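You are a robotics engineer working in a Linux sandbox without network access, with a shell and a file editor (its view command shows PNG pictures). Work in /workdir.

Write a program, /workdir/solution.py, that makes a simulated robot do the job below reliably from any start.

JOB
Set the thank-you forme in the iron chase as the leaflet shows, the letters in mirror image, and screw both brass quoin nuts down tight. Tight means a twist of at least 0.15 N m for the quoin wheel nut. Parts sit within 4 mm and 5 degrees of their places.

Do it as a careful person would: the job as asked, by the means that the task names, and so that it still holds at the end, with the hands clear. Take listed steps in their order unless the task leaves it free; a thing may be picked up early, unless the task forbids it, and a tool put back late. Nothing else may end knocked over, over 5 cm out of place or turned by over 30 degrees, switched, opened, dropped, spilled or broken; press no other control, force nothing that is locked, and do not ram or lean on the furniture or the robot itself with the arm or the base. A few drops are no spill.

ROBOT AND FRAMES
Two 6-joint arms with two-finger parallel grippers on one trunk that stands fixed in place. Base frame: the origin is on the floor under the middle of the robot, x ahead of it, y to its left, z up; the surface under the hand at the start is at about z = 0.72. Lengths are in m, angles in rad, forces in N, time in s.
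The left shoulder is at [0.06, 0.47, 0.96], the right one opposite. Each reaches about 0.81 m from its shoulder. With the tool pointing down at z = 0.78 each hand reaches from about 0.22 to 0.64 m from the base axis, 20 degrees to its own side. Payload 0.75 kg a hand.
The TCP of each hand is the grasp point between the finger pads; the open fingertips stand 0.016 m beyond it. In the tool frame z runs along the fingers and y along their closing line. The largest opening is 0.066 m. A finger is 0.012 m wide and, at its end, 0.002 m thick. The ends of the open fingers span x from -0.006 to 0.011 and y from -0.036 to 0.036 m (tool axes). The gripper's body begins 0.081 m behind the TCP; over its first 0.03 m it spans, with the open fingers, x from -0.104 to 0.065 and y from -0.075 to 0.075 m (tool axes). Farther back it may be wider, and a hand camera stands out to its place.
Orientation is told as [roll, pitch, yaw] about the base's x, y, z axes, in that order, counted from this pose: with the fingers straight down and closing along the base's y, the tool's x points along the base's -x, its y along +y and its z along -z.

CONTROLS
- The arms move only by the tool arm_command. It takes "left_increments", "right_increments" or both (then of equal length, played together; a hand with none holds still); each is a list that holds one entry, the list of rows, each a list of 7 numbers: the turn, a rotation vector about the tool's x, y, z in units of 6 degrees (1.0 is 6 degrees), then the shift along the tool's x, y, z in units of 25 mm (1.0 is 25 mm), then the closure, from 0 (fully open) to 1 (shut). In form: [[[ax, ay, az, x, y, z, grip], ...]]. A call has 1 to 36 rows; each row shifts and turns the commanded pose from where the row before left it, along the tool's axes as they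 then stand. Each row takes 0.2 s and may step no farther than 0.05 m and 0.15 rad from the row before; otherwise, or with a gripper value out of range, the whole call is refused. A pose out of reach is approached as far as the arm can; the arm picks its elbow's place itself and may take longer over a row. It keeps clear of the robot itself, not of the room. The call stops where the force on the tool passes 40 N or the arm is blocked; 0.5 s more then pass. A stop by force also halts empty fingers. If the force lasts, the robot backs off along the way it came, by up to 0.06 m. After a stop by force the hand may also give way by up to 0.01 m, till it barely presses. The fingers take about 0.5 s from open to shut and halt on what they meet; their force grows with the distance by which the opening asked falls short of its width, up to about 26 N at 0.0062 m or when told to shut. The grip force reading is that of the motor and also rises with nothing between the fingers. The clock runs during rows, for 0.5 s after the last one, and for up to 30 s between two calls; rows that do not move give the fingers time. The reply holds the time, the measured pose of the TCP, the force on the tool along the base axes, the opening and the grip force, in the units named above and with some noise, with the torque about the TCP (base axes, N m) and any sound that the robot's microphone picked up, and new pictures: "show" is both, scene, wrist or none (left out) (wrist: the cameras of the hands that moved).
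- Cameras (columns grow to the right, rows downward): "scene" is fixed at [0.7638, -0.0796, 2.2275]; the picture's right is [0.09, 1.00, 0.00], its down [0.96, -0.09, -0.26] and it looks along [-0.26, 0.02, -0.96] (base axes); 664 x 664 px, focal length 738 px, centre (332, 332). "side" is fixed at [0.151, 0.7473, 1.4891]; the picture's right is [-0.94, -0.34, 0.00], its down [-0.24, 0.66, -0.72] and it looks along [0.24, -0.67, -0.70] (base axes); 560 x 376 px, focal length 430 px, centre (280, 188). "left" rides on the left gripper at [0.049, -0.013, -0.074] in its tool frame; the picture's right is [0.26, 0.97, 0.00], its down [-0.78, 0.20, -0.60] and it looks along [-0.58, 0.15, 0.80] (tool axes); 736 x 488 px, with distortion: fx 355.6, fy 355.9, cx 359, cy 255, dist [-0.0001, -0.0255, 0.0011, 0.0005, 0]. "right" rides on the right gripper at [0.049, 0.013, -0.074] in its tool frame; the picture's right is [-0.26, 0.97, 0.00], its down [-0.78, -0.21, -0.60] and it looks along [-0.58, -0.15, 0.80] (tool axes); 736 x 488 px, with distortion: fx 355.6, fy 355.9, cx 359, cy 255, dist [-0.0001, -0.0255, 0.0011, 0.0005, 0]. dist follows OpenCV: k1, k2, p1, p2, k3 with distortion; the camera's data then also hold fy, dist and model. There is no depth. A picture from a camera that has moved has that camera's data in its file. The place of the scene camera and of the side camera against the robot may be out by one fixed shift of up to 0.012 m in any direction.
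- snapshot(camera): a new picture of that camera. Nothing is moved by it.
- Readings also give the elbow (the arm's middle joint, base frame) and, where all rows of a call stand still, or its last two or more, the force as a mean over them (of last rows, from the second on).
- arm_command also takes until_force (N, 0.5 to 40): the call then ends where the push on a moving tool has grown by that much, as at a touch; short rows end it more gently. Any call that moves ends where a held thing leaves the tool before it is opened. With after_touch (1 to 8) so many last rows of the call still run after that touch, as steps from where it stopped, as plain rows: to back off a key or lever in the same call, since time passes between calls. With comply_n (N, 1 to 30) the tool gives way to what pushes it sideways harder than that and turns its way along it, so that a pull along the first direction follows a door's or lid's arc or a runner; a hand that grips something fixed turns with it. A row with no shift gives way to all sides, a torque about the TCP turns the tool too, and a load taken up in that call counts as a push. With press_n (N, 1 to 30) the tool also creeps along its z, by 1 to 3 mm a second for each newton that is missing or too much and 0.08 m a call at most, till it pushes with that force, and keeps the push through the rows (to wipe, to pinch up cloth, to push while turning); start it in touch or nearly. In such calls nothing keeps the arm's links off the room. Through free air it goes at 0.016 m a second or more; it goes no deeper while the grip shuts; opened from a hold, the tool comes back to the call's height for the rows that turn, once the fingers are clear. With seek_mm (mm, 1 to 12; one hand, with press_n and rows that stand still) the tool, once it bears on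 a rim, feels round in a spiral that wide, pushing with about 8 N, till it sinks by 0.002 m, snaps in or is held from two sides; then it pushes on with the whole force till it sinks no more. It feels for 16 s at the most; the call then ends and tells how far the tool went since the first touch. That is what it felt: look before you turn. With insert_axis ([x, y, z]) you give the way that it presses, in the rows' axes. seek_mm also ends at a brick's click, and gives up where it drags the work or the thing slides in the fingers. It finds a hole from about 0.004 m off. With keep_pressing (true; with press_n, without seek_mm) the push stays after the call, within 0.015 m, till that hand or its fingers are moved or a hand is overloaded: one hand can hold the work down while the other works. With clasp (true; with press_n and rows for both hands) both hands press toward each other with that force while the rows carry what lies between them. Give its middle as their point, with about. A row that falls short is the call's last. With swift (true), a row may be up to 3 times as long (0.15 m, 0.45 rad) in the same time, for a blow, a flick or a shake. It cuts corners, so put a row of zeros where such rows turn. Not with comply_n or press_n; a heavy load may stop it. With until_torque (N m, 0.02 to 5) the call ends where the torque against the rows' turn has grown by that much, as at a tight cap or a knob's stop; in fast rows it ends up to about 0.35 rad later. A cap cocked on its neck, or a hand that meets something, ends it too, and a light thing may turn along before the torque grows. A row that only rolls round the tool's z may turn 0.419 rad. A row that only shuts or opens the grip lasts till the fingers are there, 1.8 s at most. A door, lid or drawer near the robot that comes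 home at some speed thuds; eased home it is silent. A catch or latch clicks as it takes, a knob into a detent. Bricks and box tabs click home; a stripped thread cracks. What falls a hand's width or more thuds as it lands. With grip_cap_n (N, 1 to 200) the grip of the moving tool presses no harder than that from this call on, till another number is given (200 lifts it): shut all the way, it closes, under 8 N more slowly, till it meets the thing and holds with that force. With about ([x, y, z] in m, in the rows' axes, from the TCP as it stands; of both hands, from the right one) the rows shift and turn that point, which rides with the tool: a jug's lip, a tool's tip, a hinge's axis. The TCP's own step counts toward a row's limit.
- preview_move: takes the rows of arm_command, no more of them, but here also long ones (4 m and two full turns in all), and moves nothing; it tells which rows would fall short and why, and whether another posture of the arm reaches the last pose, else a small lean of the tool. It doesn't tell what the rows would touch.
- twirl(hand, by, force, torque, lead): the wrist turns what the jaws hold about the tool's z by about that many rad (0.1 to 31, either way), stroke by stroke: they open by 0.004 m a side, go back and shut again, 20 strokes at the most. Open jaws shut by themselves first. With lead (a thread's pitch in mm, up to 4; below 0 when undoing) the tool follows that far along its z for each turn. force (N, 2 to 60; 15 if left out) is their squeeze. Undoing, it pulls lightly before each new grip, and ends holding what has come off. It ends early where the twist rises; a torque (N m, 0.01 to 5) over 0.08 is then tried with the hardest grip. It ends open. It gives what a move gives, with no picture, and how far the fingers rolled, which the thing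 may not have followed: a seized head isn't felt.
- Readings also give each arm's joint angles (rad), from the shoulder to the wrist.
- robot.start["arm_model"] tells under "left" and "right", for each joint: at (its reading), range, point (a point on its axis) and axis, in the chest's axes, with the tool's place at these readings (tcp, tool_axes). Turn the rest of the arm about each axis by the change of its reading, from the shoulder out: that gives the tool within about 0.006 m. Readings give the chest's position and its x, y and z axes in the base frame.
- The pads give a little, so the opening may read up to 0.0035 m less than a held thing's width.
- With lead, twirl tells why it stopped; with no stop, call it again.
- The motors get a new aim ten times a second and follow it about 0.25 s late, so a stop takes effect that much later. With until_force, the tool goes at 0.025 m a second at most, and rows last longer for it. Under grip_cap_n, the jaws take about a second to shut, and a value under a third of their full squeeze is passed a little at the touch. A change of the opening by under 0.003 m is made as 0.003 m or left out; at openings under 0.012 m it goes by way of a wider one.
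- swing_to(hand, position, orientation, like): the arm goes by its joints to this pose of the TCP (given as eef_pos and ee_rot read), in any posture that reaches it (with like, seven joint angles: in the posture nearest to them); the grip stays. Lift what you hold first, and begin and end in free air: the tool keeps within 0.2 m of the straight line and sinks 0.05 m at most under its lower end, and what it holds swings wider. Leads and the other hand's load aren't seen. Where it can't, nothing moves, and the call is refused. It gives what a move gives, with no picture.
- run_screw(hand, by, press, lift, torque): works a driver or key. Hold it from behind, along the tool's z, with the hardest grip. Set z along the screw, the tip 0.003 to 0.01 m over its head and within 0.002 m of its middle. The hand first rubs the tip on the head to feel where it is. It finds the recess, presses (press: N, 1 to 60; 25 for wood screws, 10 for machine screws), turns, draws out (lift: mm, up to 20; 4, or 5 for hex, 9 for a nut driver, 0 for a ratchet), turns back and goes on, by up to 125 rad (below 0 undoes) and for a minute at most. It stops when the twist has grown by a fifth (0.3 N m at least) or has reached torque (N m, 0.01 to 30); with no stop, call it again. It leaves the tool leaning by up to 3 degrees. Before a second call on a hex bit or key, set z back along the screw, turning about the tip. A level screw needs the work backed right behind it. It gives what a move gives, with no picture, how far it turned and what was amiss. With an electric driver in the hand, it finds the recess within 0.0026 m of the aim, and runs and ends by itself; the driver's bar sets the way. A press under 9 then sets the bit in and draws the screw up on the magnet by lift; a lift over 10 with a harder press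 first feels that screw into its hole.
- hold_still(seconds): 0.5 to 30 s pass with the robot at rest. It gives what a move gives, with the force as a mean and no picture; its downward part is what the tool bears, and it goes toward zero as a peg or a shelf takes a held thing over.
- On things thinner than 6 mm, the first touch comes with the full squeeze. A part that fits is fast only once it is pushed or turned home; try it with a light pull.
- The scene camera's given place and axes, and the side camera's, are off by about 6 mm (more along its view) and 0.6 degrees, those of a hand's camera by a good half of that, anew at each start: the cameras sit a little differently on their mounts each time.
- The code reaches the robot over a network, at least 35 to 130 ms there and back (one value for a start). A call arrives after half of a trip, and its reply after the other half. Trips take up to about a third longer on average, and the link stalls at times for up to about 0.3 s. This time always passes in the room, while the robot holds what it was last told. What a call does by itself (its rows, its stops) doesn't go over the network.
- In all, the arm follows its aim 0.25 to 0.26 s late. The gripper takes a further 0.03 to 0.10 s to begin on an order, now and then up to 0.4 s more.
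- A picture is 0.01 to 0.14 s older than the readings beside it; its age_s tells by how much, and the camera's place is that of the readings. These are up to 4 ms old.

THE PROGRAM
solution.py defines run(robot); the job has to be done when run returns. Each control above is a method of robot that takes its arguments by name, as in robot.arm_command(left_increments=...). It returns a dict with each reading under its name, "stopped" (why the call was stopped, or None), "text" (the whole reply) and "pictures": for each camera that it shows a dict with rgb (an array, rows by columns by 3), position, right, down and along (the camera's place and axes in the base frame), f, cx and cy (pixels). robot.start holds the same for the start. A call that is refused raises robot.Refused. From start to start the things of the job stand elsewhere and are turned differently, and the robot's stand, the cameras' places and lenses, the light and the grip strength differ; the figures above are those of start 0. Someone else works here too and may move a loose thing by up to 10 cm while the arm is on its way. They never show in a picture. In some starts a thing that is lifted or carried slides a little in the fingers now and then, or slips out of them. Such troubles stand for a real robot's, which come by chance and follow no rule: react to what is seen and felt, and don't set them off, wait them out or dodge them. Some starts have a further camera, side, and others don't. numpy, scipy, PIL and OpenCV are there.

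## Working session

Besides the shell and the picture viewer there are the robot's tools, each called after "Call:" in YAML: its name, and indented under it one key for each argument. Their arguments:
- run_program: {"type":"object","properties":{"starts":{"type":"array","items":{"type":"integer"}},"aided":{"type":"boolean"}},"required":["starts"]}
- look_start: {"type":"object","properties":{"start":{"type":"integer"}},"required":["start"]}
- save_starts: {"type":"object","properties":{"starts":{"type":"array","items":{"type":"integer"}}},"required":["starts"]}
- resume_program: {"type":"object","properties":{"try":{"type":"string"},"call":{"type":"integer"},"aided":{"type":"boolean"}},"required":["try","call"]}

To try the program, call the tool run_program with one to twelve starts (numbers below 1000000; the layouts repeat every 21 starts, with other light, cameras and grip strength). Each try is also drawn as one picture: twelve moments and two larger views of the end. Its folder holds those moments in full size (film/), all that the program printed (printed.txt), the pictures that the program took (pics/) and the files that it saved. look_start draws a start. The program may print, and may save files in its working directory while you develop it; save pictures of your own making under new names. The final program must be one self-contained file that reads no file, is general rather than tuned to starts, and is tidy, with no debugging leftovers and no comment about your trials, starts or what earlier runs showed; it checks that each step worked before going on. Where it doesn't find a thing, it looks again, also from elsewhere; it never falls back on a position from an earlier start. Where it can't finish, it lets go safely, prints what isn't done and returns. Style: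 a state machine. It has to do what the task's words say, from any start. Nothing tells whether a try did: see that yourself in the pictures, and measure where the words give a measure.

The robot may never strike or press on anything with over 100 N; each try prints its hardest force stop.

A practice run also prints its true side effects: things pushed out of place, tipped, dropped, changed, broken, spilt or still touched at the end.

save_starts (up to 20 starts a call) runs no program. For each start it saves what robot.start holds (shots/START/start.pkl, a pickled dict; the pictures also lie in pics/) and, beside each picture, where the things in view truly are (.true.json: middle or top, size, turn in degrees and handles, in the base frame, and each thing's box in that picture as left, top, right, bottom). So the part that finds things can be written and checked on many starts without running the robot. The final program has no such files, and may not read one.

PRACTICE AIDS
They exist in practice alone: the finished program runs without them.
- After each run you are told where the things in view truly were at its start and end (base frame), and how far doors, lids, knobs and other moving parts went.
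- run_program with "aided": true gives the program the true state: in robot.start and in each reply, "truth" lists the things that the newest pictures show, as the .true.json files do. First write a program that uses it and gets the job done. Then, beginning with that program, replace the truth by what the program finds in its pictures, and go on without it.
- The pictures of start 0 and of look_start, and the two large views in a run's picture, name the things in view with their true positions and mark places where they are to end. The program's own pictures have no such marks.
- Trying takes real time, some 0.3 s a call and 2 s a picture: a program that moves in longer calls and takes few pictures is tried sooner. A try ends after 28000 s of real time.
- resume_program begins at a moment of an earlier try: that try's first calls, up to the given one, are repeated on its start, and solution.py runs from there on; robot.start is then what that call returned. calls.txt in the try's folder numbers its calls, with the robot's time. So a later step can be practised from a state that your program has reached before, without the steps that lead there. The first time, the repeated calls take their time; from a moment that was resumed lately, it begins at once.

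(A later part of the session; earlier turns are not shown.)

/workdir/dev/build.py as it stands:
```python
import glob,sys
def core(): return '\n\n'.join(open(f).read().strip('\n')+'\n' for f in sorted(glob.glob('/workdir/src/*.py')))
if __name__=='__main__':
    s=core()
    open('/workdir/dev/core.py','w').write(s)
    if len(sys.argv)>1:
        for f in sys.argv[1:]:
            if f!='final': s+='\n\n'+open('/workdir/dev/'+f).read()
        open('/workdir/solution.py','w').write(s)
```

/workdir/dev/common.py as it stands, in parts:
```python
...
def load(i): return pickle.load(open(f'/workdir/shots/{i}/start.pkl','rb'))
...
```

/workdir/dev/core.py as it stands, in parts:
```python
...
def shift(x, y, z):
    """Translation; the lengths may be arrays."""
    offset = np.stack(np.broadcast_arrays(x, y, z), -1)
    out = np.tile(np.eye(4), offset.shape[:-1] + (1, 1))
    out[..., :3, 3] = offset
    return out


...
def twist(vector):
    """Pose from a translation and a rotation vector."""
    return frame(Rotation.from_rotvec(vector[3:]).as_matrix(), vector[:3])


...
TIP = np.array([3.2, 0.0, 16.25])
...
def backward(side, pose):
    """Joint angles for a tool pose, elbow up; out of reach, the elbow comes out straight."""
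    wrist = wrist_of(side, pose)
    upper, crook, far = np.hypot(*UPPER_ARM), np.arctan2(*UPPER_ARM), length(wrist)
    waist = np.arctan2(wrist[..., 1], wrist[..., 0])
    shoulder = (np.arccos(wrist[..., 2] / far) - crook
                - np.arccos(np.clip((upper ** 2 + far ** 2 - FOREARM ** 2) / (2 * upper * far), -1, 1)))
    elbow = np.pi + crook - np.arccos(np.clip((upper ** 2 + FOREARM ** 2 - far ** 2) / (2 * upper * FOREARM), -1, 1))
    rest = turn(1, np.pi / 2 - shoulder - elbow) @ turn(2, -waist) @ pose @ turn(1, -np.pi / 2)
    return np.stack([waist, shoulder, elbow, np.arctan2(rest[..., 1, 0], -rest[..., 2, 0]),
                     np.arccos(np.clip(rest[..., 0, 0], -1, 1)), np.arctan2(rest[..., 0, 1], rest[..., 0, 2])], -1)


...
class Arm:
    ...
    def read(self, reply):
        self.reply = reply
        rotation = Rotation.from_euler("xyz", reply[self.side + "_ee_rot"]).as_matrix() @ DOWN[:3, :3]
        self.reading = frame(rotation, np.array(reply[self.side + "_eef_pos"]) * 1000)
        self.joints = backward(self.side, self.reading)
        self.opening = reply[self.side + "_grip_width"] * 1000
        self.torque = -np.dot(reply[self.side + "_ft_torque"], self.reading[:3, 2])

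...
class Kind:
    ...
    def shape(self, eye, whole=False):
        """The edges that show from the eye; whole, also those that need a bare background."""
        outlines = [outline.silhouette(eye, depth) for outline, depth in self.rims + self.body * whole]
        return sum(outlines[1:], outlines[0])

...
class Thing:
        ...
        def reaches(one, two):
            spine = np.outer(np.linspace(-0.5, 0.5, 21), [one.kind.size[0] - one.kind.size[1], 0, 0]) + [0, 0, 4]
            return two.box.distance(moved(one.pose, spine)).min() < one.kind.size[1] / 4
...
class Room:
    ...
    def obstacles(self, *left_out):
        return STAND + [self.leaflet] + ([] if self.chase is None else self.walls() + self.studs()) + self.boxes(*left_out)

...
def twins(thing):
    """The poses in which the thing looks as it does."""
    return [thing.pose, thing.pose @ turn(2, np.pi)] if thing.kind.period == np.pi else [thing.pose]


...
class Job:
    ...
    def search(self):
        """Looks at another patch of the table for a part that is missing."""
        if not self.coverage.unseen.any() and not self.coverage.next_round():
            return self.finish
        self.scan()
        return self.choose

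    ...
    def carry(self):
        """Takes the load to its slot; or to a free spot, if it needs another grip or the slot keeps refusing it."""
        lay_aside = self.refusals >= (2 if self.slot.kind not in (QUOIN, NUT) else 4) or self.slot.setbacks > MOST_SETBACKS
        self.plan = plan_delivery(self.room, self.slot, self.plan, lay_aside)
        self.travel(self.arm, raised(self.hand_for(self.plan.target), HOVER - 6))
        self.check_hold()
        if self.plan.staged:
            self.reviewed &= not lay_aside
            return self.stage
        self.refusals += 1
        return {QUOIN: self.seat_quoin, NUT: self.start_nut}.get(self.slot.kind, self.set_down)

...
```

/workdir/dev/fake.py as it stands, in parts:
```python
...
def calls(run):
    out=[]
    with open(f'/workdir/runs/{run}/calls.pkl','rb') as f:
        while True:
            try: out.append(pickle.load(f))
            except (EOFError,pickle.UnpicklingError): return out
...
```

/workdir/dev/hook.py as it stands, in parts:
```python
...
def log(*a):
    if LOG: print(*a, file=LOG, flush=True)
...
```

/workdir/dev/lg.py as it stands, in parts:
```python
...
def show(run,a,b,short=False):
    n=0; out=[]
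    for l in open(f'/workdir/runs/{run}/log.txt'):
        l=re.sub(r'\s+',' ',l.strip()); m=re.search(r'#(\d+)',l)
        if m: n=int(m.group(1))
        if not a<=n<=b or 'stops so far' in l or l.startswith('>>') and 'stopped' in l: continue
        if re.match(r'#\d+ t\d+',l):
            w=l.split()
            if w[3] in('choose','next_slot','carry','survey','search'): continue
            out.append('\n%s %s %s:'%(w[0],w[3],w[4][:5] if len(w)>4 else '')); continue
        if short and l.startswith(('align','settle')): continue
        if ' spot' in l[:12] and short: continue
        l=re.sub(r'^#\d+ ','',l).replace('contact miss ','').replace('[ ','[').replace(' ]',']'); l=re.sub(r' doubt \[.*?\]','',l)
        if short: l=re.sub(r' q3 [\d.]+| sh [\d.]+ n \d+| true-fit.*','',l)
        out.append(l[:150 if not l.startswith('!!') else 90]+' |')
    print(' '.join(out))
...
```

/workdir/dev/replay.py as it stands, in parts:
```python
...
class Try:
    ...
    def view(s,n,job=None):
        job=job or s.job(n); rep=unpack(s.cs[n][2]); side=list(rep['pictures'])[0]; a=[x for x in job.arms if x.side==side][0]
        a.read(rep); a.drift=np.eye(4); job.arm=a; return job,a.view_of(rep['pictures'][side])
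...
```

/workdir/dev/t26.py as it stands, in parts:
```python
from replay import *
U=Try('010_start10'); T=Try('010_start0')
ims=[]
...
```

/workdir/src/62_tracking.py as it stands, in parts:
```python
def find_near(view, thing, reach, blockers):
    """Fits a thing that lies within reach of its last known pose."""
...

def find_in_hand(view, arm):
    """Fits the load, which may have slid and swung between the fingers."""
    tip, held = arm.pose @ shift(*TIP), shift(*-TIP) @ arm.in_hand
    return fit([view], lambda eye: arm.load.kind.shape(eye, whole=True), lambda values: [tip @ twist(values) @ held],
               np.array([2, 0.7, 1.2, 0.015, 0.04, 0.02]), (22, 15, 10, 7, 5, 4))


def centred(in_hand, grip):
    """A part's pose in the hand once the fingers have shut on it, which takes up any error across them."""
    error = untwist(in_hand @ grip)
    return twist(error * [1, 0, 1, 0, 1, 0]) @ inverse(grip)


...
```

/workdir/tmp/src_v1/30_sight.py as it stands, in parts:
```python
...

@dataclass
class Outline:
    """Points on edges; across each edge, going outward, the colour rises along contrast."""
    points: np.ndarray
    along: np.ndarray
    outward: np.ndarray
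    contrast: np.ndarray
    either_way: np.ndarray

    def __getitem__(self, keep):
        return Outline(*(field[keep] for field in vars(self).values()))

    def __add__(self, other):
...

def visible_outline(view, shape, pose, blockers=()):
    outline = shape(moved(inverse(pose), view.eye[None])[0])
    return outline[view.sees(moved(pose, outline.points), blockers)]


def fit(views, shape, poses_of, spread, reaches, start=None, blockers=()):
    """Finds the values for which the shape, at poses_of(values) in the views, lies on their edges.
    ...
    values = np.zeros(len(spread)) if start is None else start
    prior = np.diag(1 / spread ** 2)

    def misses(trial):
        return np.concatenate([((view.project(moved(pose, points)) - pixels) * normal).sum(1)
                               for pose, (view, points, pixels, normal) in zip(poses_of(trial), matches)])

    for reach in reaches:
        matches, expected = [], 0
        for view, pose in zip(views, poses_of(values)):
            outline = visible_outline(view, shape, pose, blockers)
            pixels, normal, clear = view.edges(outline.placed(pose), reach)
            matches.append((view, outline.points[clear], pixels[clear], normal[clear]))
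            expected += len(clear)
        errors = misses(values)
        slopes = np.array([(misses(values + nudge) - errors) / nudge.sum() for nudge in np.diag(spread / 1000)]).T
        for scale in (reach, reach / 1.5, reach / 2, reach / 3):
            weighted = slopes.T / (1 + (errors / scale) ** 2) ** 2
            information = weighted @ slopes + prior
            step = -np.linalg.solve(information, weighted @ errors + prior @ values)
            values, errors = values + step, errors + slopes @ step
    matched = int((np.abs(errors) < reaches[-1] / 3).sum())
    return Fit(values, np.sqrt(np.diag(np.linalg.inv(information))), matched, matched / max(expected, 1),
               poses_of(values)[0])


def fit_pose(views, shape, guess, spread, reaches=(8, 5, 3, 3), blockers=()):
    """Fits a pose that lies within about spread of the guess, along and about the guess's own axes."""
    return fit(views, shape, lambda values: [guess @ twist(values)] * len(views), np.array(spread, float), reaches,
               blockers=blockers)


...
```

View /workdir/tmp/q.png

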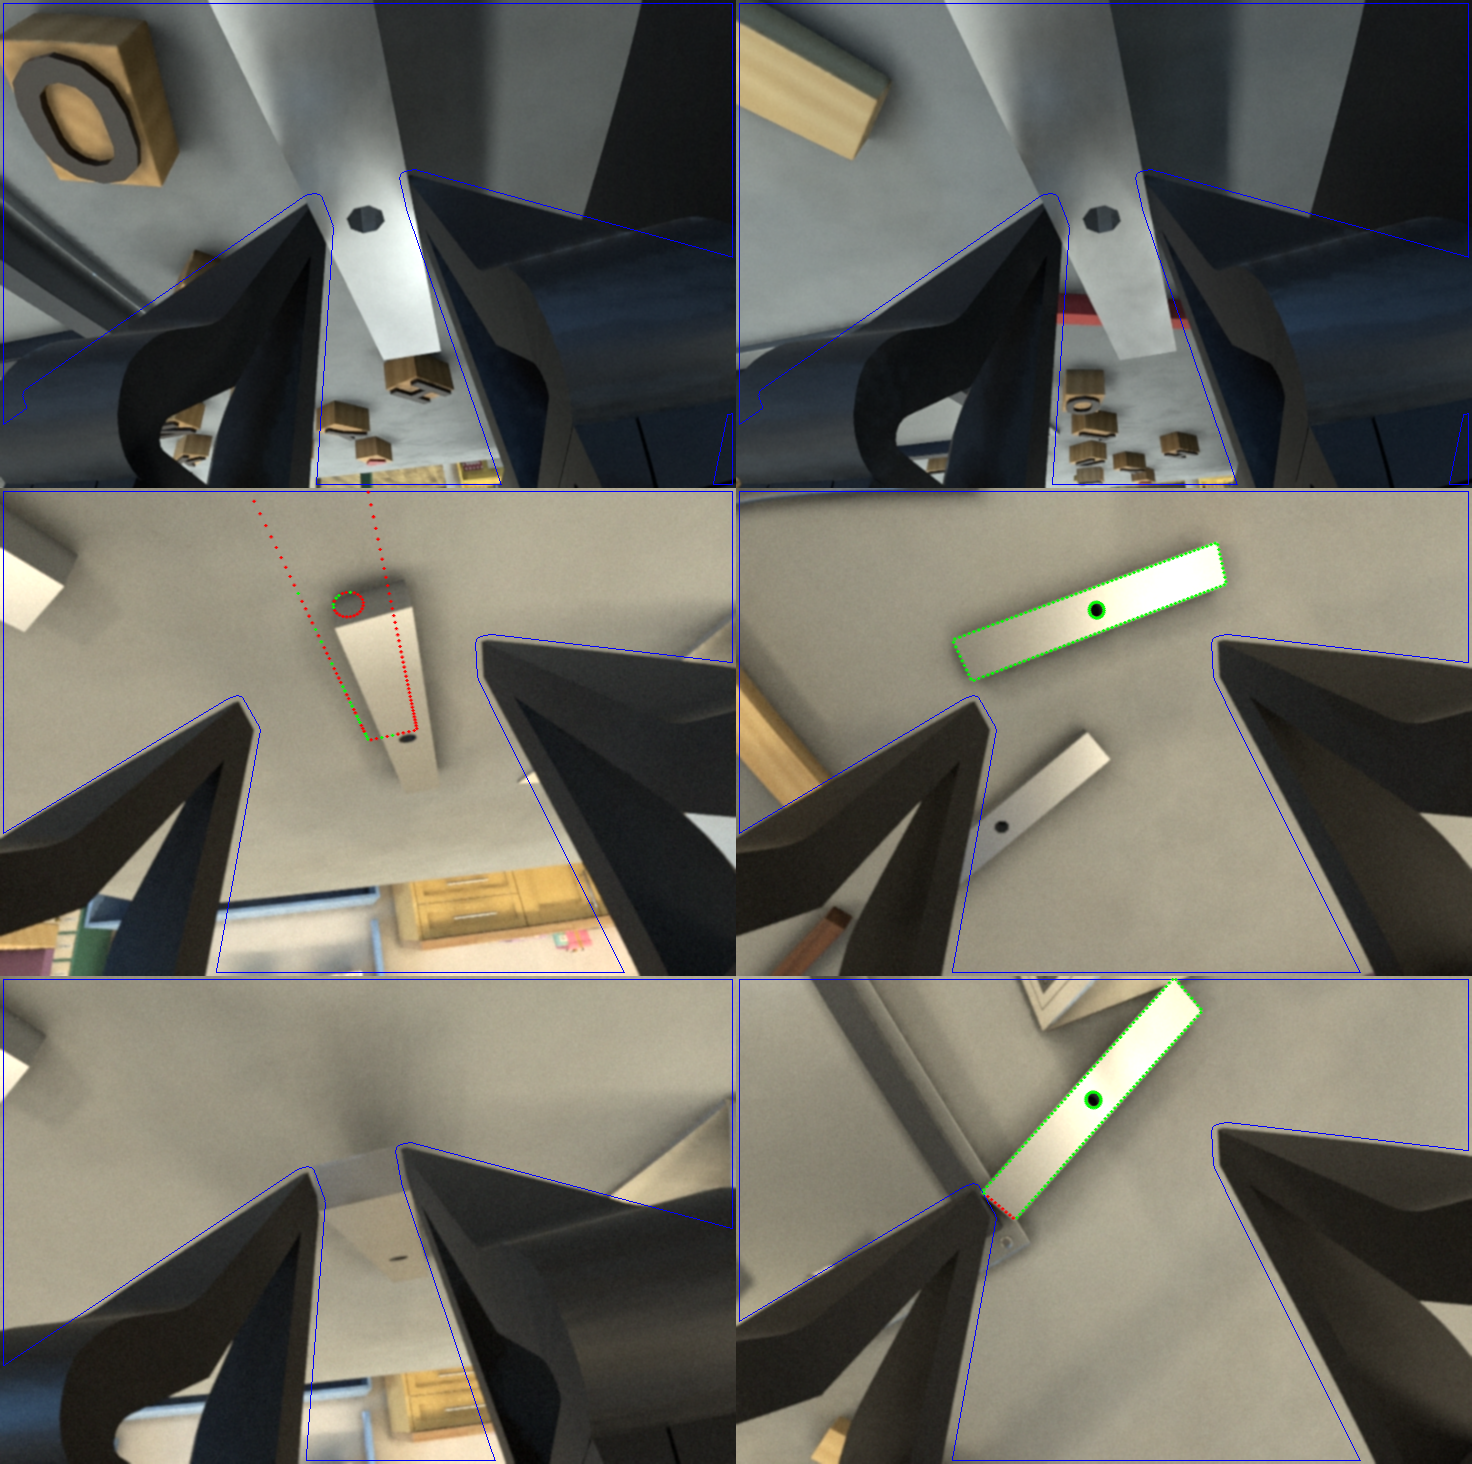

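```bash
cd /workdir/dev; cat > t35.py <<'EOF'
import sys,re,glob
from replay import *
for s in (0,1,3,5,7,12,19):
    run=f'016_start{s}'; cs=calls(run)
    oo=[(n,l[:150]) for n,c in enumerate(cs) if isinstance(c[2],dict) for l in c[2].get('text','').split('\n') if 'out of reach' in l]
    gf=[max(c[2]['left_gripper_force'],c[2]['right_gripper_force']) for c in cs if isinstance(c[2],dict) and 'left_gripper_force' in c[2]]
    print('==',s,'grip force',np.percentile(gf,95),'reach notes',len(oo),oo[:1])
    L=open(f'/workdir/runs/{run}/log.txt').read(); 
    for m in re.finditer(r'start_nut nut\n(.*?)(?=\n#)',L,re.S):
        ms=re.findall(r'miss (\[.*?\])',m.group(1)); print('  start',re.sub(r'\s+',' ',ms[0]),'pull',re.sub(r'\s+',' ',ms[3] if len(ms)>3 else ms[-1]),'FAIL' if '!!' in m.group(1) else 'ok')
    out=[]
    for m in re.finditer(r'screw nut\n(.*?)(?=\n#)',L,re.S):
        h=re.search(r'on stud \[.*?(-?[\d.]+) *\]',m.group(1)); t=re.findall(r'miss \[(.*?)\].*?tq (\S+) op ([12]\d\.\d)',m.group(1))
        if h: out.append(h.group(1)+':'+('STOP' if '!!' in m.group(1) else '-' if not t else t[-1][1]+('w' if np.hypot(*map(float,t[-1][0].split()[:2]))>4 else '')))
    print('  ',' '.join(out))
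EOF
python t35.py; cat ../runs/010_start*/log.txt | grep -A3 "grasp" | grep near | awk '{print $3,$4,$5,$6}' | grep -o "sh [0-9.]*" | sort | uniq -c | tr '\n' ' '
```

```text
== 0 grip force 26.3 reach notes 0 []
  start [ 1.6 -2.7 3.7] pull [ 0. 1.1 -2.6] FAIL
  start [-0.1 -0.3 3.6] pull [-0.4 0.4 -6.8] ok
  start [0.5 0.5 3.2] pull [-0.3 -0. -6.8] ok
   7.9:0.03 7.3:0.04 6.7:0.06 5.5:0.06 4.9:0.06 4.2:0.05 3.5:0.07 2.6:0.07 2.1:0.04 1.5:0.29 0.7:STOP 0.4:0.12w 0.7:0.19 0.5:0.30 0.4:0.24 0.5:- 7.3:0.02 6.6:-0.01 6.:0.08 5.1:0.04 4.6:0.04 3.8:0.01 3.2:0.02 2.3:0.09 1.7:0.05 0.8:-0.05w 0.3:STOP 0.2:0.29 0.3:0.31 0.4:-
== 1 grip force 31.2 reach notes 0 []
  start [ 2.7 -2.8 4.8] pull [ 1.4 -0.9 1.6] FAIL
  start [ 3.6 -2.2 4.6] pull [-0.8 2.1 -3.4] FAIL
  start [ 2.3 -1.3 4.2] pull [ 0.7 1.1 -1.3] FAIL
  start [-0.4 -1. 3. ] pull [-0.2 0.2 -6.9] ok
   8.1:0.04 7.5:0.07 6.8:-0.00 5.9:- 5.9:-0.01 5.1:0.05 4.6:0.00 3.7:0.02 2.9:- 2.8:- 2.9:- 2.8:- 3.:0.01 2.2:0.05 1.7:- 1.8:- 1.6:- 1.6:- 1.7:- 1.6:- 1.6:- 1.7:- 1.6:- 1.9:- 1.9:- 1.8:- 1.7:- 1.6:- 1.8:- 1.8:- 1.6:- 1.7:- 1.7:- 1.8:- 1.5:- 1.8:- 1.7:- 2.:- 1.8:- 1.7:- 1.7:- 1.6:- 1.8:- 1.8:- 1.8:0.14 1.1:STOP
== 3 grip force 22.3 reach notes 0 []
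  start [0.6 0.6 2.8] pull [-0.2 0. -6.5] ok
   6.6:0.11 5.8:0.02 5.2:-0.01 4.4:0.01 3.9:-0.00 3.2:0.01 2.4:-0.01 1.8:0.00 1.2:-0.00 0.2:0.28w -0.:STOP -0.5:0.23 -0.1:0.16 -0.3:0.11 -0.2:0.15 -0.5:STOP 0.1:0.11 -0.1:0.25 -0.:0.07w -0.4:0.01w -0.4:STOP -0.6:STOP
== 5 grip force 29.2 reach notes 3 [(83, "right hand out of reach, approached as far as the arm can: row 6 (row 6: the arm would meet the robot's body; short by 0.004 m and 0.0 rad)")]
  start [-0.3 0. 3.3] pull [-0.2 0.2 -6.8] ok
   6.8:0.02 6.2:0.03 5.2:0.03 4.5:-0.01 3.8:-0.02 3.3:-0.02 2.5:-0.00 2.2:-0.04 1.1:- 1.:0.02 0.2:- 0.2:- 0.4:- 0.7:- 0.5:- 0.5:0.27w -0.1:- -0.4:- -0.4:- -0.2:- -0.1:STOP 0.:STOP -0.1:0.30 -0.2:STOP -0.2:STOP
== 7 grip force 33.2 reach notes 0 []
  start [-1.1 -0.5 4.3] pull [-0.3 0.2 -6.5] ok
   8.:-0.03 7.2:0.06 6.5:- 6.5:0.09 5.7:0.05 4.8:- 4.9:-0.01 4.2:0.01 3.4:-0.02 2.8:- 2.7:- 2.7:- 2.8:- 2.9:- 2.8:- 2.9:- 2.9:- 2.7:- 2.9:- 2.8:-0.04 2.1:- 2.2:0.05 1.6:- 1.6:- 1.6:0.12w 1.:- 0.9:- 0.9:- 1.:- 0.9:- 0.9:- 1.:- 1.:- 1.:- 1.:- 0.9:- 1.:- 1.1:- 1.:- 1.:- 1.1:- 1.2:- 1.:- 1.:- 0.8:- 1.:STOP 0.8:0.09 0.8:STOP 0.8:0.23w 0.7:STOP 0.8:0.11 0.6:STOP
== 12 grip force 33.2 reach notes 0 []
  start [-0.5 -0.4 3.1] pull [-0.4 0. -6.9] ok
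   6.4:0.04 5.6:0.00 5.6:0.09 4.1:0.08 3.4:0.02 2.7:0.05 2.8:0.06 1.2:0.01 1.3:0.11 0.4:- 0.5:0.23 0.:- -0.2:- -0.2:- -0.1:- -0.1:- -0.1:- -0.:- -0.1:- -0.2:STOP -1.:STOP -0.7:STOP -0.8:STOP
== 19 grip force 25.2 reach notes 0 []
  start [ 4.3 -2.1 2.3] pull [-0.3 0.5 -5.7] ok
   8.:0.06 7.4:0.06 7.:0.01 6.2:0.03 5.8:0.05 5.5:0.04 4.9:0.03 4.3:-0.03 4.:0.05 3.7:0.06 2.9:0.06 2.7:-0.01 2.2:-0.01 1.7:0.02 1.1:0.05 0.6:0.09w 0.7:0.10w 0.6:0.10 0.7:0.10 0.7:0.12w 0.7:0.11 0.7:0.12 0.6:- 0.5:0.08 0.6:0.09w 0.6:0.13w 0.7:0.10 0.6:0.10 0.6:0.09 0.7:STOP 0.6:-0.05 0.5:0.09 0.6:0.05 0.6:STOP 0.6:STOP 0.6:0.11 0.6:0.12 0.5:STOP
      1 sh 0.85       1 sh 0.86       2 sh 0.88       2 sh 0.92       1 sh 0.94       1 sh 0.95       1 sh 0.97       5 sh 1.00 
```

```bash
cd /workdir; cp -r src tmp/src_v2; cat > dev/ed.py <<'EOF'
def sub(f,a,b):
    f='/workdir/'+f if '/' in f else '/workdir/src/'+f
    s=open(f).read(); assert s.count(a)==1,(f,a[:60],s.count(a)); open(f,'w').write(s.replace(a,b))
def between(f,a,b,new):
    """Replaces from a up to (not including) b."""
    f='/workdir/'+f if '/' in f else '/workdir/src/'+f
    s=open(f).read(); assert s.count(a)==1,(f,a[:60],s.count(a)); i=s.index(a); j=s.index(b,i+1) if b else len(s); open(f,'w').write(s[:i]+new+s[j:])
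EOF
cd dev; python - <<'EOF'
from ed import *
# fit: share by direction
between('30_sight.py','@dataclass\nclass Fit:','def visible_outline','''@dataclass
class Fit:
    """Share tells how much of the outline lies on edges; least_share the same for its worse direction, x or y."""
    values: np.ndarray
    doubt: np.ndarray
    matched: int
    share: float
    least_share: float
    pose: np.ndarray


''')
sub('30_sight.py','matches, expected = [], 0','matches, facings, clears = [], [], []')
sub('30_sight.py','            expected += len(clear)\n','            facings.append(outline.outward[:, :2] ** 2)\n            clears.append(clear)\n')
between('30_sight.py','    matched = int(','def fit_pose','''    hits, facings = np.concatenate(clears), np.concatenate(facings)
    hits[hits] = np.abs(errors) < reaches[-1] / 3
    return Fit(values, np.sqrt(np.diag(np.linalg.inv(information))), int(hits.sum()), hits.sum() / max(len(hits), 1),
               ((hits @ facings + 0.5) / (facings.sum(0) + 1)).min(), poses_of(values)[0])


''')
between('62_tracking.py','def find_in_hand','def centred','''def find_in_hand(view, arm):
    """Fits the load: where it was, unless it fits better after a slide or a swing between the fingers."""
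    tip, held = arm.pose @ shift(*TIP), shift(*-TIP) @ arm.in_hand
    near, far = (fit([view], lambda eye: arm.load.kind.shape(eye, whole=True), lambda values: [tip @ twist(values) @ held],
                     np.array([2, 0.7, 1.2, 0.015, 0.04, 0.02]), reaches) for reaches in ((5, 4, 4), (22, 15, 10, 7, 5, 4)))
    return far if far.matched > 1.1 * near.matched else near


''')
EOF
python build.py; cat > t36.py <<'EOF'
import sys,re
from replay import *
for run in ['010_start0','010_start10']+[f'016_start{s}' for s in (0,1,3,5,7,10,12,19)]:
    T=Try(run); out=[]
    for k,(n,name,_) in enumerate(T.states[:-1]):
        pics=[m for m in range(n+1,T.states[k+1][0]+1) if isinstance(T.cs[m][2],dict) and T.cs[m][2].get('pictures')]
        if name=='grasp' and pics:
            try: j,v=T.view(pics[0])
            except Exception as e: continue
            f=max((find_near(v,Thing(j.thing.kind,p),7,j.room.obstacles(j.thing)) for p in twins(j.thing)[:1]),key=lambda f:f.share); out.append('%s %.2f/%.2f'%(j.thing.kind.name[:3],f.share,f.least_share))
        if name in('seat_quoin',) and pics:
            j,v=T.view(pics[0]); f=find_in_hand(v,j.arm); out.append('H%s'%f.values[:3])
    print(run,re.sub(' +',' ',' '.join(out)))
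EOF
python t36.py
```

```text
010_start0 nar 0.75/0.73 wid 1.00/0.95 K 0.93/0.87 N 0.86/0.85 quo 1.00/0.98 H[-0.6 -0. -0.1] nut 0.83/0.72
010_start10 nar 0.82/0.81 wid 1.00/0.95 K 0.93/0.82 K 0.86/0.65 N 0.92/0.91 quo 0.94/0.75 H[ 0.1 0.1 -0.3] nut 0.88/0.82 nut 0.85/0.82
016_start0 quo 0.99/0.93 quo 1.00/0.98 H[-0.3 -0. 0.1] quo 0.97/0.93 H[ 0.5 0. -0.1] nut 1.00/0.98 nut 1.00/0.98 nut 0.88/0.86
016_start1 quo 0.33/0.02 quo 1.00/0.98 H[-0.2 0. 0. ] quo 1.00/0.98 H[ 0.4 0. -0.1] nut 0.98/0.95
016_start3 quo 0.99/0.98 quo 0.94/0.93 H[ 0.1 -0.1 -0.1] quo 0.88/0.61 quo 1.00/0.98 quo 0.96/0.95 H[-0.1 0. 0.1] nut 1.00/0.98
016_start5 quo 1.00/0.98 quo 1.00/0.98 H[-0. -0. 0.1] quo 0.94/0.75 H[ 0.1 -0. -0. ] nut 0.92/0.87
016_start7 quo 1.00/0.98 H[ 0. 0. -0.1] quo 1.00/0.98 H[ 0. 0. -0.1] quo 0.97/0.89 H[ 0.3 -0.1 0.2] quo 1.00/0.98 H[ 0.2 0. -0.1] nut 1.00/0.98
016_start10 quo 0.60/0.43 quo 1.00/0.98 H[-0.1 -0. -0.1]
016_start12 quo 0.97/0.93 H[ 0.1 0. -0.1] quo 0.93/0.92 H[ 1.2 0. -1.1] nut 0.90/0.86
016_start19 quo 1.00/0.98 H[ 1. 0.6 -1.7] quo 1.00/0.98 H[-0.1 -0. 0.2] quo 1.00/0.98 H[-0.2 -0.1 0.3] quo 1.00/0.98 H[ 0.1 0.1 -0.2] nut 0.94/0.89
```

```bash
cd /workdir; ls; wc -l src/*.py; cat src/00_head.py src/10_geometry.py src/20_kinematics.py
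```

```text
dev
pics
runs
shots
solution.py
src
start0
tmp
   14 src/00_head.py
  101 src/10_geometry.py
   76 src/20_kinematics.py
  216 src/30_sight.py
  226 src/40_arm.py
  117 src/50_chase.py
  212 src/60_parts.py
   32 src/62_tracking.py
   26 src/65_leaflet.py
  113 src/70_room.py
   31 src/75_forme.py
  242 src/80_plans.py
   43 src/85_survey.py
  431 src/90_job.py
 1880 total
"""Sets the thank-you forme in the chase and screws both quoin nuts down.

Lengths are in mm, angles in rad, poses are 4 x 4 matrices in the base frame.
A part's frame lies in the middle of its underside, with x along its length.
The chase's frame lies in the middle of its bed, x away from the robot.
"""
import itertools
from dataclasses import dataclass, replace

import cv2
import numpy as np
from scipy import ndimage
from scipy.optimize import least_squares
from scipy.spatial.transform import Rotation
# ---------------------------------------------------------------- geometry

def turn(axis, angle):
    """Rotation about axis 0, 1 or 2; the angle may be an array."""
    angle = np.asarray(angle, float)
    out = np.tile(np.eye(4), angle.shape + (1, 1))
    i, j = (axis + 1) % 3, (axis + 2) % 3
    out[..., i, i] = out[..., j, j] = np.cos(angle)
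    out[..., j, i] = np.sin(angle)
    out[..., i, j] = -np.sin(angle)
    return out


def shift(x, y, z):
    """Translation; the lengths may be arrays."""
    offset = np.stack(np.broadcast_arrays(x, y, z), -1)
    out = np.tile(np.eye(4), offset.shape[:-1] + (1, 1))
    out[..., :3, 3] = offset
    return out


def level(x, y, z, yaw):
    return shift(x, y, z) @ turn(2, yaw)


def frame(rotation, position):
    out = np.eye(4)
    out[:3, :3], out[:3, 3] = rotation, position
    return out


def twist(vector):
    """Pose from a translation and a rotation vector."""
    return frame(Rotation.from_rotvec(vector[3:]).as_matrix(), vector[:3])


def untwist(pose):
    return np.r_[pose[:3, 3], Rotation.from_matrix(pose[:3, :3]).as_rotvec()]


def inverse(pose):
    return np.linalg.inv(pose)


def moved(pose, points):
    return points @ np.swapaxes(pose[..., :3, :3], -1, -2) + pose[..., None, :3, 3]


def origin(pose):
    return pose[..., :3, 3]


def heading(pose):
    return np.arctan2(-pose[..., 0, 1], pose[..., 1, 1])


def wrap(angle, period=2 * np.pi):
    return (angle + period / 2) % period - period / 2


def length(vectors):
    return np.linalg.norm(vectors, axis=-1)


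def grid(*axes):
    """All combinations of the axes' values, one array for each axis."""
    return [a.ravel() for a in np.meshgrid(*axes, indexing="ij")]


def span(reach, step):
    """Values from -reach to reach that include zero."""
    return np.arange(-round(reach / step), round(reach / step) + 1) * float(step)


@dataclass
class Box:
    """A box that stands on the origin of its pose."""
    pose: np.ndarray
    size: tuple

    def local(self, points):
        return moved(inverse(self.pose), points) - [0, 0, self.size[2] / 2]

    def distance(self, points):
        beyond = np.abs(self.local(points)) - np.array(self.size) / 2
        return length(np.maximum(beyond, 0)) + np.minimum(beyond.max(-1), 0)

    def crossed(self, eye, points):
        """Where the lines from the eye to the points enter the box: 0 at the eye, 1 at the point."""
        start = self.local(eye[None])
        way = self.local(points) - start + 1e-9
        half = np.sign(way) * self.size / 2
        enter, leave = ((-half - start) / way).max(-1), ((half - start) / way).min(-1)
        return np.where((enter < leave) & (leave > 0), enter, np.inf)

    def surface(self, step):
        """Points on the box's edges."""
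        ticks = [np.linspace(-s / 2, s / 2, int(s / step) + 2) for s in self.size]
        points = np.stack(grid(*ticks), -1)
        on_faces = np.isclose(np.abs(points), np.array(self.size) / 2).sum(1)
        return moved(self.pose, points[on_faces >= 2] + [0, 0, self.size[2] / 2])
# -------------------------------------------------------------- kinematics

SHOULDERS = {"left": np.array([60.0, 470.0, 960.0]), "right": np.array([60.0, -470.0, 960.0])}
UPPER_ARM = (59.55, 300.0)
FOREARM = 300.0
HAND = 199.7
JOINT_LOW = np.array([-3.054, -1.815, 0.38, -3.054, 0.2, -3.054])
JOINT_HIGH = np.array([3.054, 1.2217, 3.106, 3.054, 2.199, 3.054])
DOWN = turn(1, np.pi)
FULL_OPENING = 66.0
TIP = np.array([3.2, 0.0, 16.25])


def forward(side, joints):
    """Pose of the tool for the joint angles."""
    q = np.moveaxis(np.asarray(joints), -1, 0)
    return (shift(*SHOULDERS[side]) @ turn(2, q[0]) @ turn(1, q[1]) @ shift(UPPER_ARM[0], 0, UPPER_ARM[1])
            @ turn(1, q[2] - np.pi / 2) @ shift(FOREARM, 0, 0) @ turn(0, q[3]) @ turn(1, q[4])
            @ turn(0, q[5]) @ shift(HAND, 0, 0) @ turn(1, np.pi / 2))


def wrist_of(side, pose):
    return origin(pose) - HAND * pose[..., :3, 2] - SHOULDERS[side]


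def backward(side, pose):
    """Joint angles for a tool pose, elbow up; out of reach, the elbow comes out straight."""
    wrist = wrist_of(side, pose)
    upper, crook, far = np.hypot(*UPPER_ARM), np.arctan2(*UPPER_ARM), length(wrist)
    waist = np.arctan2(wrist[..., 1], wrist[..., 0])
    shoulder = (np.arccos(wrist[..., 2] / far) - crook
                - np.arccos(np.clip((upper ** 2 + far ** 2 - FOREARM ** 2) / (2 * upper * far), -1, 1)))
    elbow = np.pi + crook - np.arccos(np.clip((upper ** 2 + FOREARM ** 2 - far ** 2) / (2 * upper * FOREARM), -1, 1))
    rest = turn(1, np.pi / 2 - shoulder - elbow) @ turn(2, -waist) @ pose @ turn(1, -np.pi / 2)
    return np.stack([waist, shoulder, elbow, np.arctan2(rest[..., 1, 0], -rest[..., 2, 0]),
                     np.arccos(np.clip(rest[..., 0, 0], -1, 1)), np.arctan2(rest[..., 0, 1], rest[..., 0, 2])], -1)


def slack_of(joints):
    """How far the joints stay from their limits."""
    return np.minimum(joints - JOINT_LOW, JOINT_HIGH - joints).min(-1)


def hand_pose(x, y, z, yaw, lean=0.0, roll=0.0):
    """Tool pose with the fingertips at a point, pointing down but for a lean towards yaw and a roll about it."""
    return level(x, y, z, yaw) @ turn(1, -np.asarray(lean)) @ turn(0, roll) @ DOWN @ shift(*-TIP)


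def tip_of(pose):
    return origin(pose @ shift(*TIP))


def raised(pose, height):
    return shift(0, 0, height) @ pose


def sweep(side, start, end, steps, bulge=0.0):
    """Poses from start to end with the wrist on an arc about the shoulder and the hand turning about the vertical."""
    keys = []
    for pose in (start, end):
        wrist = wrist_of(side, pose)
        waist = np.arctan2(wrist[1], wrist[0])
        roll, pitch, yaw = Rotation.from_matrix((pose @ DOWN)[:3, :3]).as_euler("xyz")
        keys.append(np.array([waist, length(wrist[:2]), tip_of(pose)[2], wrap(yaw - waist), pitch, roll]))
    waist, radius, height, yaw, pitch, roll = (keys[0] + np.outer(steps, keys[1] - keys[0])).T
    x, y, _ = SHOULDERS[side]
    radius += bulge * np.sin(np.pi * steps)
    poses = (level(x + radius * np.cos(waist), y + radius * np.sin(waist), 0, waist + yaw)
             @ turn(1, pitch) @ turn(0, roll) @ DOWN @ shift(0, 0, HAND))
    return raised(poses, height - tip_of(poses)[:, 2])


def straight(start, end, steps):
    """Poses from start to end with the tool on a straight line."""
    change = untwist(inverse(start) @ end)
    return np.array([start @ twist(change * step) for step in steps])
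```

```bash
cd /workdir; cat src/40_arm.py
```

```text
# -------------------------------------------------------------------- arms

CAMERA_MOUNTS = {"left": twist([49.22, -12.87, -73.51, -0.5439, -0.4184, 1.2644]),
                 "right": twist([49.21, 12.86, -74.18, -0.4482, -0.5825, 1.7592])}
# By how much each joint trails its aim: a fixed part, and a part for each unit of weight on it.
JOINT_SAG = np.array([[0.0, -5.4, 0.0, 0.0, 0.0, 0.0], [0.0, 6.3, 8.0, 26.0, 26.0, 0.0]]) / 1000
JOINT_FRICTION = np.array([[2.2, 1.1, 2.0, 2.5, 3.5, 2.8], [0.0, 5.7, 6.0, 0.0, 0.0, 0.0]]) / 1000
ROW_TURN, ROW_SHIFT, ROWS_PER_CALL = np.radians(6), 25.0, 36
JOINT_MARGIN = 0.035
HOVER = 40.0


def finger_section(back):
    """A finger's cross section this far behind its end: x from and to, y from and to beyond half the opening."""
    return -1.7 - 0.36 * back, 8.1 + 0.2 * back, 0.0, 2.3 + 0.43 * back


def both_fingers(points, opening):
    points = np.asarray(points) + [0, opening / 2, 0]
    return [points, points * [1, -1, 1]]


def finger_outline(opening):
    """The edges of both fingers that a hand's camera sees against the table."""
    lines = [((6.6, 0, 16.25), (-0.2, 0, 16.25), (0, -1, 1), 5), ((-2.7, 0.28, 13.44), (-22.9, 5.85, -42.8), (0, -1, 0), 14),
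             ((8.5, 3.18, 14.07), (16.1, 19.44, -23.6), (0, 1, 1), 12)]
    points = np.concatenate([np.linspace(start, end, count) for start, end, _, count in lines])
    along = np.concatenate([np.tile(np.subtract(end, start), (count, 1)) for start, end, _, count in lines])
    outward = np.concatenate([np.tile(way, (count, 1)) for _, _, way, count in lines])
    return Outline(np.concatenate(both_fingers(points, opening)), np.concatenate(both_fingers(along, 0)) / 10,
                   np.concatenate(both_fingers(outward, 0)), np.tile(BRIGHT, (2 * len(points), 1)),
                   np.zeros(2 * len(points), bool))


def finger_hulls(opening):
    taper = [(8.1, 0, 16.3), (-1.7, 0, 16.3), (8.1, 2.3, 16.3), (-1.7, 2.3, 16.3), (-30.4, 7.9, -64), (-30.4, 30, -64),
             (24.3, 7.9, -64), (21.1, 30, -48)]
    knuckle = [(24 * np.cos(a), y, 24 * np.sin(a) - 62) for a in np.linspace(0, 2, 8) for y in (6, 27)]
    return both_fingers(taper, opening) + both_fingers(knuckle, opening)


def finger_points(opening, backs=(0, 2, 4, 6.5, 9, 12, 15, 18, 22, 27, 35, 45)):
    """Points on both fingers, in the tool's frame."""
    points = []
    for back in backs:
        x0, x1, y0, y1 = finger_section(back)
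        points += [(x, y, TIP[2] - back) for x in np.linspace(x0, x1, 4) for y in (y0, y1)]
        points += [(x, y1 / 2, TIP[2] - back) for x in (x0, x1)]
    return np.concatenate(both_fingers(points, opening))


BODY_POINTS = np.concatenate([Box(shift(0, 0, -111), (76, 150, 30)).surface(30),
                              Box(shift(-66, 0, -121), (84, 56, 40)).surface(30),
                              Box(shift(49, 0, -100), (44, 70, 32)).surface(35),
                              Box(shift(0, 0, -60), (60, 120, 22)).surface(30),
                              Box(shift(0, 0, -220), (90, 90, 100)).surface(50)])


def eased(start, end, speed):
    """Steps from 0 to 1 for a move between two poses at about speed mm a row, slow at both ends."""
    change = untwist(inverse(start) @ end)
    count = int(max(length(change[:3]) / speed, length(change[3:]) / 0.11)) + 2
    steps = np.arange(1, count + 1) / count
    return steps - 0.5 * np.sin(2 * np.pi * steps) / (2 * np.pi)


def weight_on(joints):
    """How hard the arm's own weight bears on each joint."""
    def height(q):
        elbow = (UPPER_ARM[1] * np.cos(q[..., 1]) - UPPER_ARM[0] * np.sin(q[..., 1])) / FOREARM
        return 2 * elbow + np.cos(q[..., 1] + q[..., 2]) + 0.3 * forward("left", q)[..., 2, 2]

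    return (height(joints[..., None, :] + 1e-4 * np.eye(6)) - height(joints)[..., None]) / 1e-4


class Setback(Exception):
    """A step did not work out."""


class Arm:
    """One arm. Its poses are true ones: the readings, corrected by what its camera has shown.

    The errors hold in every posture; the drift is what is left of them just where the arm is.
    """

    def __init__(self, robot, side):
        self.robot, self.side = robot, side
        self.errors, self.drift = np.zeros(8), np.eye(4)
        self.mount = CAMERA_MOUNTS[side]
        self.trim = np.zeros((2, 6))
        self.read(robot.start)
        self.aim, self.asked_opening = self.reading, self.opening
        self.blank = None
        self.load, self.in_hand = None, None
        self.parked = False

    def read(self, reply):
        self.reply = reply
        rotation = Rotation.from_euler("xyz", reply[self.side + "_ee_rot"]).as_matrix() @ DOWN[:3, :3]
        self.reading = frame(rotation, np.array(reply[self.side + "_eef_pos"]) * 1000)
        self.joints = backward(self.side, self.reading)
        self.opening = reply[self.side + "_grip_width"] * 1000
        self.torque = -np.dot(reply[self.side + "_ft_torque"], self.reading[:3, 2])

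    @property
    def pose(self):
        return self.drift @ forward(self.side, self.joints + self.errors[:6])

    def joints_for(self, poses):
        return backward(self.side, inverse(self.drift) @ poses) - self.errors[:6]

    def camera(self, joints, errors):
        """The camera's pose for errors in the six joints and in its own tilt about the fingertips."""
        tilt = shift(*TIP) @ turn(0, errors[..., 6]) @ turn(1, errors[..., 7]) @ shift(*-TIP)
        return forward(self.side, joints + errors[..., :6]) @ tilt @ self.mount

    def slack(self, poses):
        return slack_of(self.joints_for(poses))

    def strain(self, poses, margin=JOINT_MARGIN):
        """What it costs to work in these poses: more where the arm is stretched and unsteady, endless out of reach."""
        joints = self.joints_for(poses)
        able = slack_of(joints) > margin
        able[able] = self.slack(raised(poses[able], HOVER)) > margin
        return np.where(able, 12 * np.maximum(0, 0.9 - joints[..., 2]) ** 2, np.inf)

    def lead(self, joints, ways):
        """How far the aims must lie beyond these joint angles, for joints that go up (1), down (-1) or stay (0)."""
        weight = weight_on(joints)
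        return (JOINT_SAG[0] + JOINT_SAG[1] * weight + ways * (JOINT_FRICTION[0] + JOINT_FRICTION[1] * np.abs(weight))
                + self.trim.mean(0) + ways * (self.trim[1] - self.trim[0]) / 2)

    def anchor(self):
        """Makes the pose that the rows count from a known one."""
        aim = forward(self.side, self.joints + self.lead(self.joints, 0))
        self.read(self.robot.swing_to(hand=self.side, position=(origin(aim) / 1000).tolist(),
                                      orientation=Rotation.from_matrix((aim @ DOWN)[:3, :3]).as_euler("xyz").tolist(),
                                      like=list(self.reply[self.side + "_joint angles"])))
        self.aim = aim

    def send(self, aims, **options):
        """Plays joint aims, one row each, with more rows wherever a step would be too long."""
        rows, last = [], backward(self.side, self.aim)
        for aim in np.clip(aims, JOINT_LOW + 0.002, JOINT_HIGH - 0.002):
            way = forward(self.side, np.linspace(last, aim, 5))
            steps = 4 * np.array([untwist(step) for step in inverse(way[:-1]) @ way[1:]])
            count = int(max(length(steps[:, :3]).max() / 45, length(steps[:, 3:]).max() / 0.14)) + 1
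            for pose in forward(self.side, np.linspace(last, aim, count + 1)[1:]):
                step = untwist(inverse(self.aim) @ pose)
                rows.append([*(step[3:] / ROW_TURN).tolist(), *(step[:3] / ROW_SHIFT).tolist(),
                             float(np.clip(1 - self.asked_opening / FULL_OPENING, 0, 1))])
                self.aim = pose
            last = aim
        for first in range(0, len(rows), ROWS_PER_CALL):
            final = first + ROWS_PER_CALL >= len(rows)
            self.read(self.robot.arm_command(**{self.side + "_increments": [rows[first:first + ROWS_PER_CALL]]},
                                             **(options if final else {})))
            if self.reply["stopped"]:
                self.aim = self.reading
                raise Setback(self.reply["stopped"])

    def stay(self, rows=1, **options):
        self.send(np.tile(backward(self.side, self.aim), (rows, 1)), **options)

    def follow(self, poses, free=True, rest=0, **options):
        """Runs along the poses, each joint's aim leading by its friction. Moves through free air trim that lead."""
        path = np.vstack([self.joints, self.joints_for(poses)])
        pace = np.diff(path, axis=0) * min(len(poses), 8)
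        ways = np.sign(pace) * (np.abs(pace) > 0.0012)
        aims = np.vstack([path[0] + self.lead(path[0], ways[0]), path[1:] + self.lead(path[1:], ways)])
        self.send(np.vstack([aims] + [aims[-1]] * rest), **options)
        if free:
            left = np.clip(path[-1] - self.joints, -0.006, 0.006)
            self.trim = np.clip(self.trim + 0.3 * left * [ways[-1] < 0, ways[-1] > 0], -0.012, 0.012)

    def glide(self, end, speed=10, **options):
        self.follow(straight(self.pose, end, eased(self.pose, end, speed)), **options)

    def miss(self, target):
        """How far the fingertips are from a pose, with its turn counted at 100 mm."""
        return max(length(tip_of(self.pose) - tip_of(target)), 100 * length(untwist(inverse(self.pose) @ target)[3:]))

    def settle(self, target, within, tries=3):
        for _ in range(tries):
            if self.miss(target) > within:
                self.follow(target[None])

    def height_over(self, target):
        return tip_of(self.pose)[2] - tip_of(target)[2]

    def descend(self, target):
        """Goes down to a pose, with a second push if need be, and says whether it got there."""
        self.glide(target, 4, free=False)
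        if self.height_over(target) > 2:
            self.follow(raised(target, -1.5)[None], free=False)
        return self.height_over(target) < 3

    def grip(self, opening):
        self.asked_opening = opening
        self.stay(3)

    def picture(self):
        self.stay(show="wrist")
        return self.reply["pictures"][self.side]

    def view_of(self, picture):
        view = View(picture, self.drift @ self.camera(self.joints, self.errors))
        view.arm, view.joints = self, self.joints
        for hull in finger_hulls(self.opening):
            view.hide(moved(self.pose, hull), 4)
        return view

    def look(self):
        return self.view_of(self.picture())

    def find_mount(self, picture):
        """Finds the camera's place on the hand from a picture of the open fingers."""
        nominal = CAMERA_MOUNTS[self.side]
        outline = finger_outline(self.opening).placed(inverse(nominal))
        found = fit_pose([View(picture, np.eye(4))], lambda eye: outline, np.eye(4),
                         [3, 3, 3, 0.003, 0.003, 0.003], (40, 30, 20, 12, 8, 5, 3, 3))
        if found.share > 0.75:
            self.mount = nominal @ inverse(found.pose)
        self.blank = self.view_of(picture)
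        self.blank.pose = self.mount
        return found.share > 0.75
```

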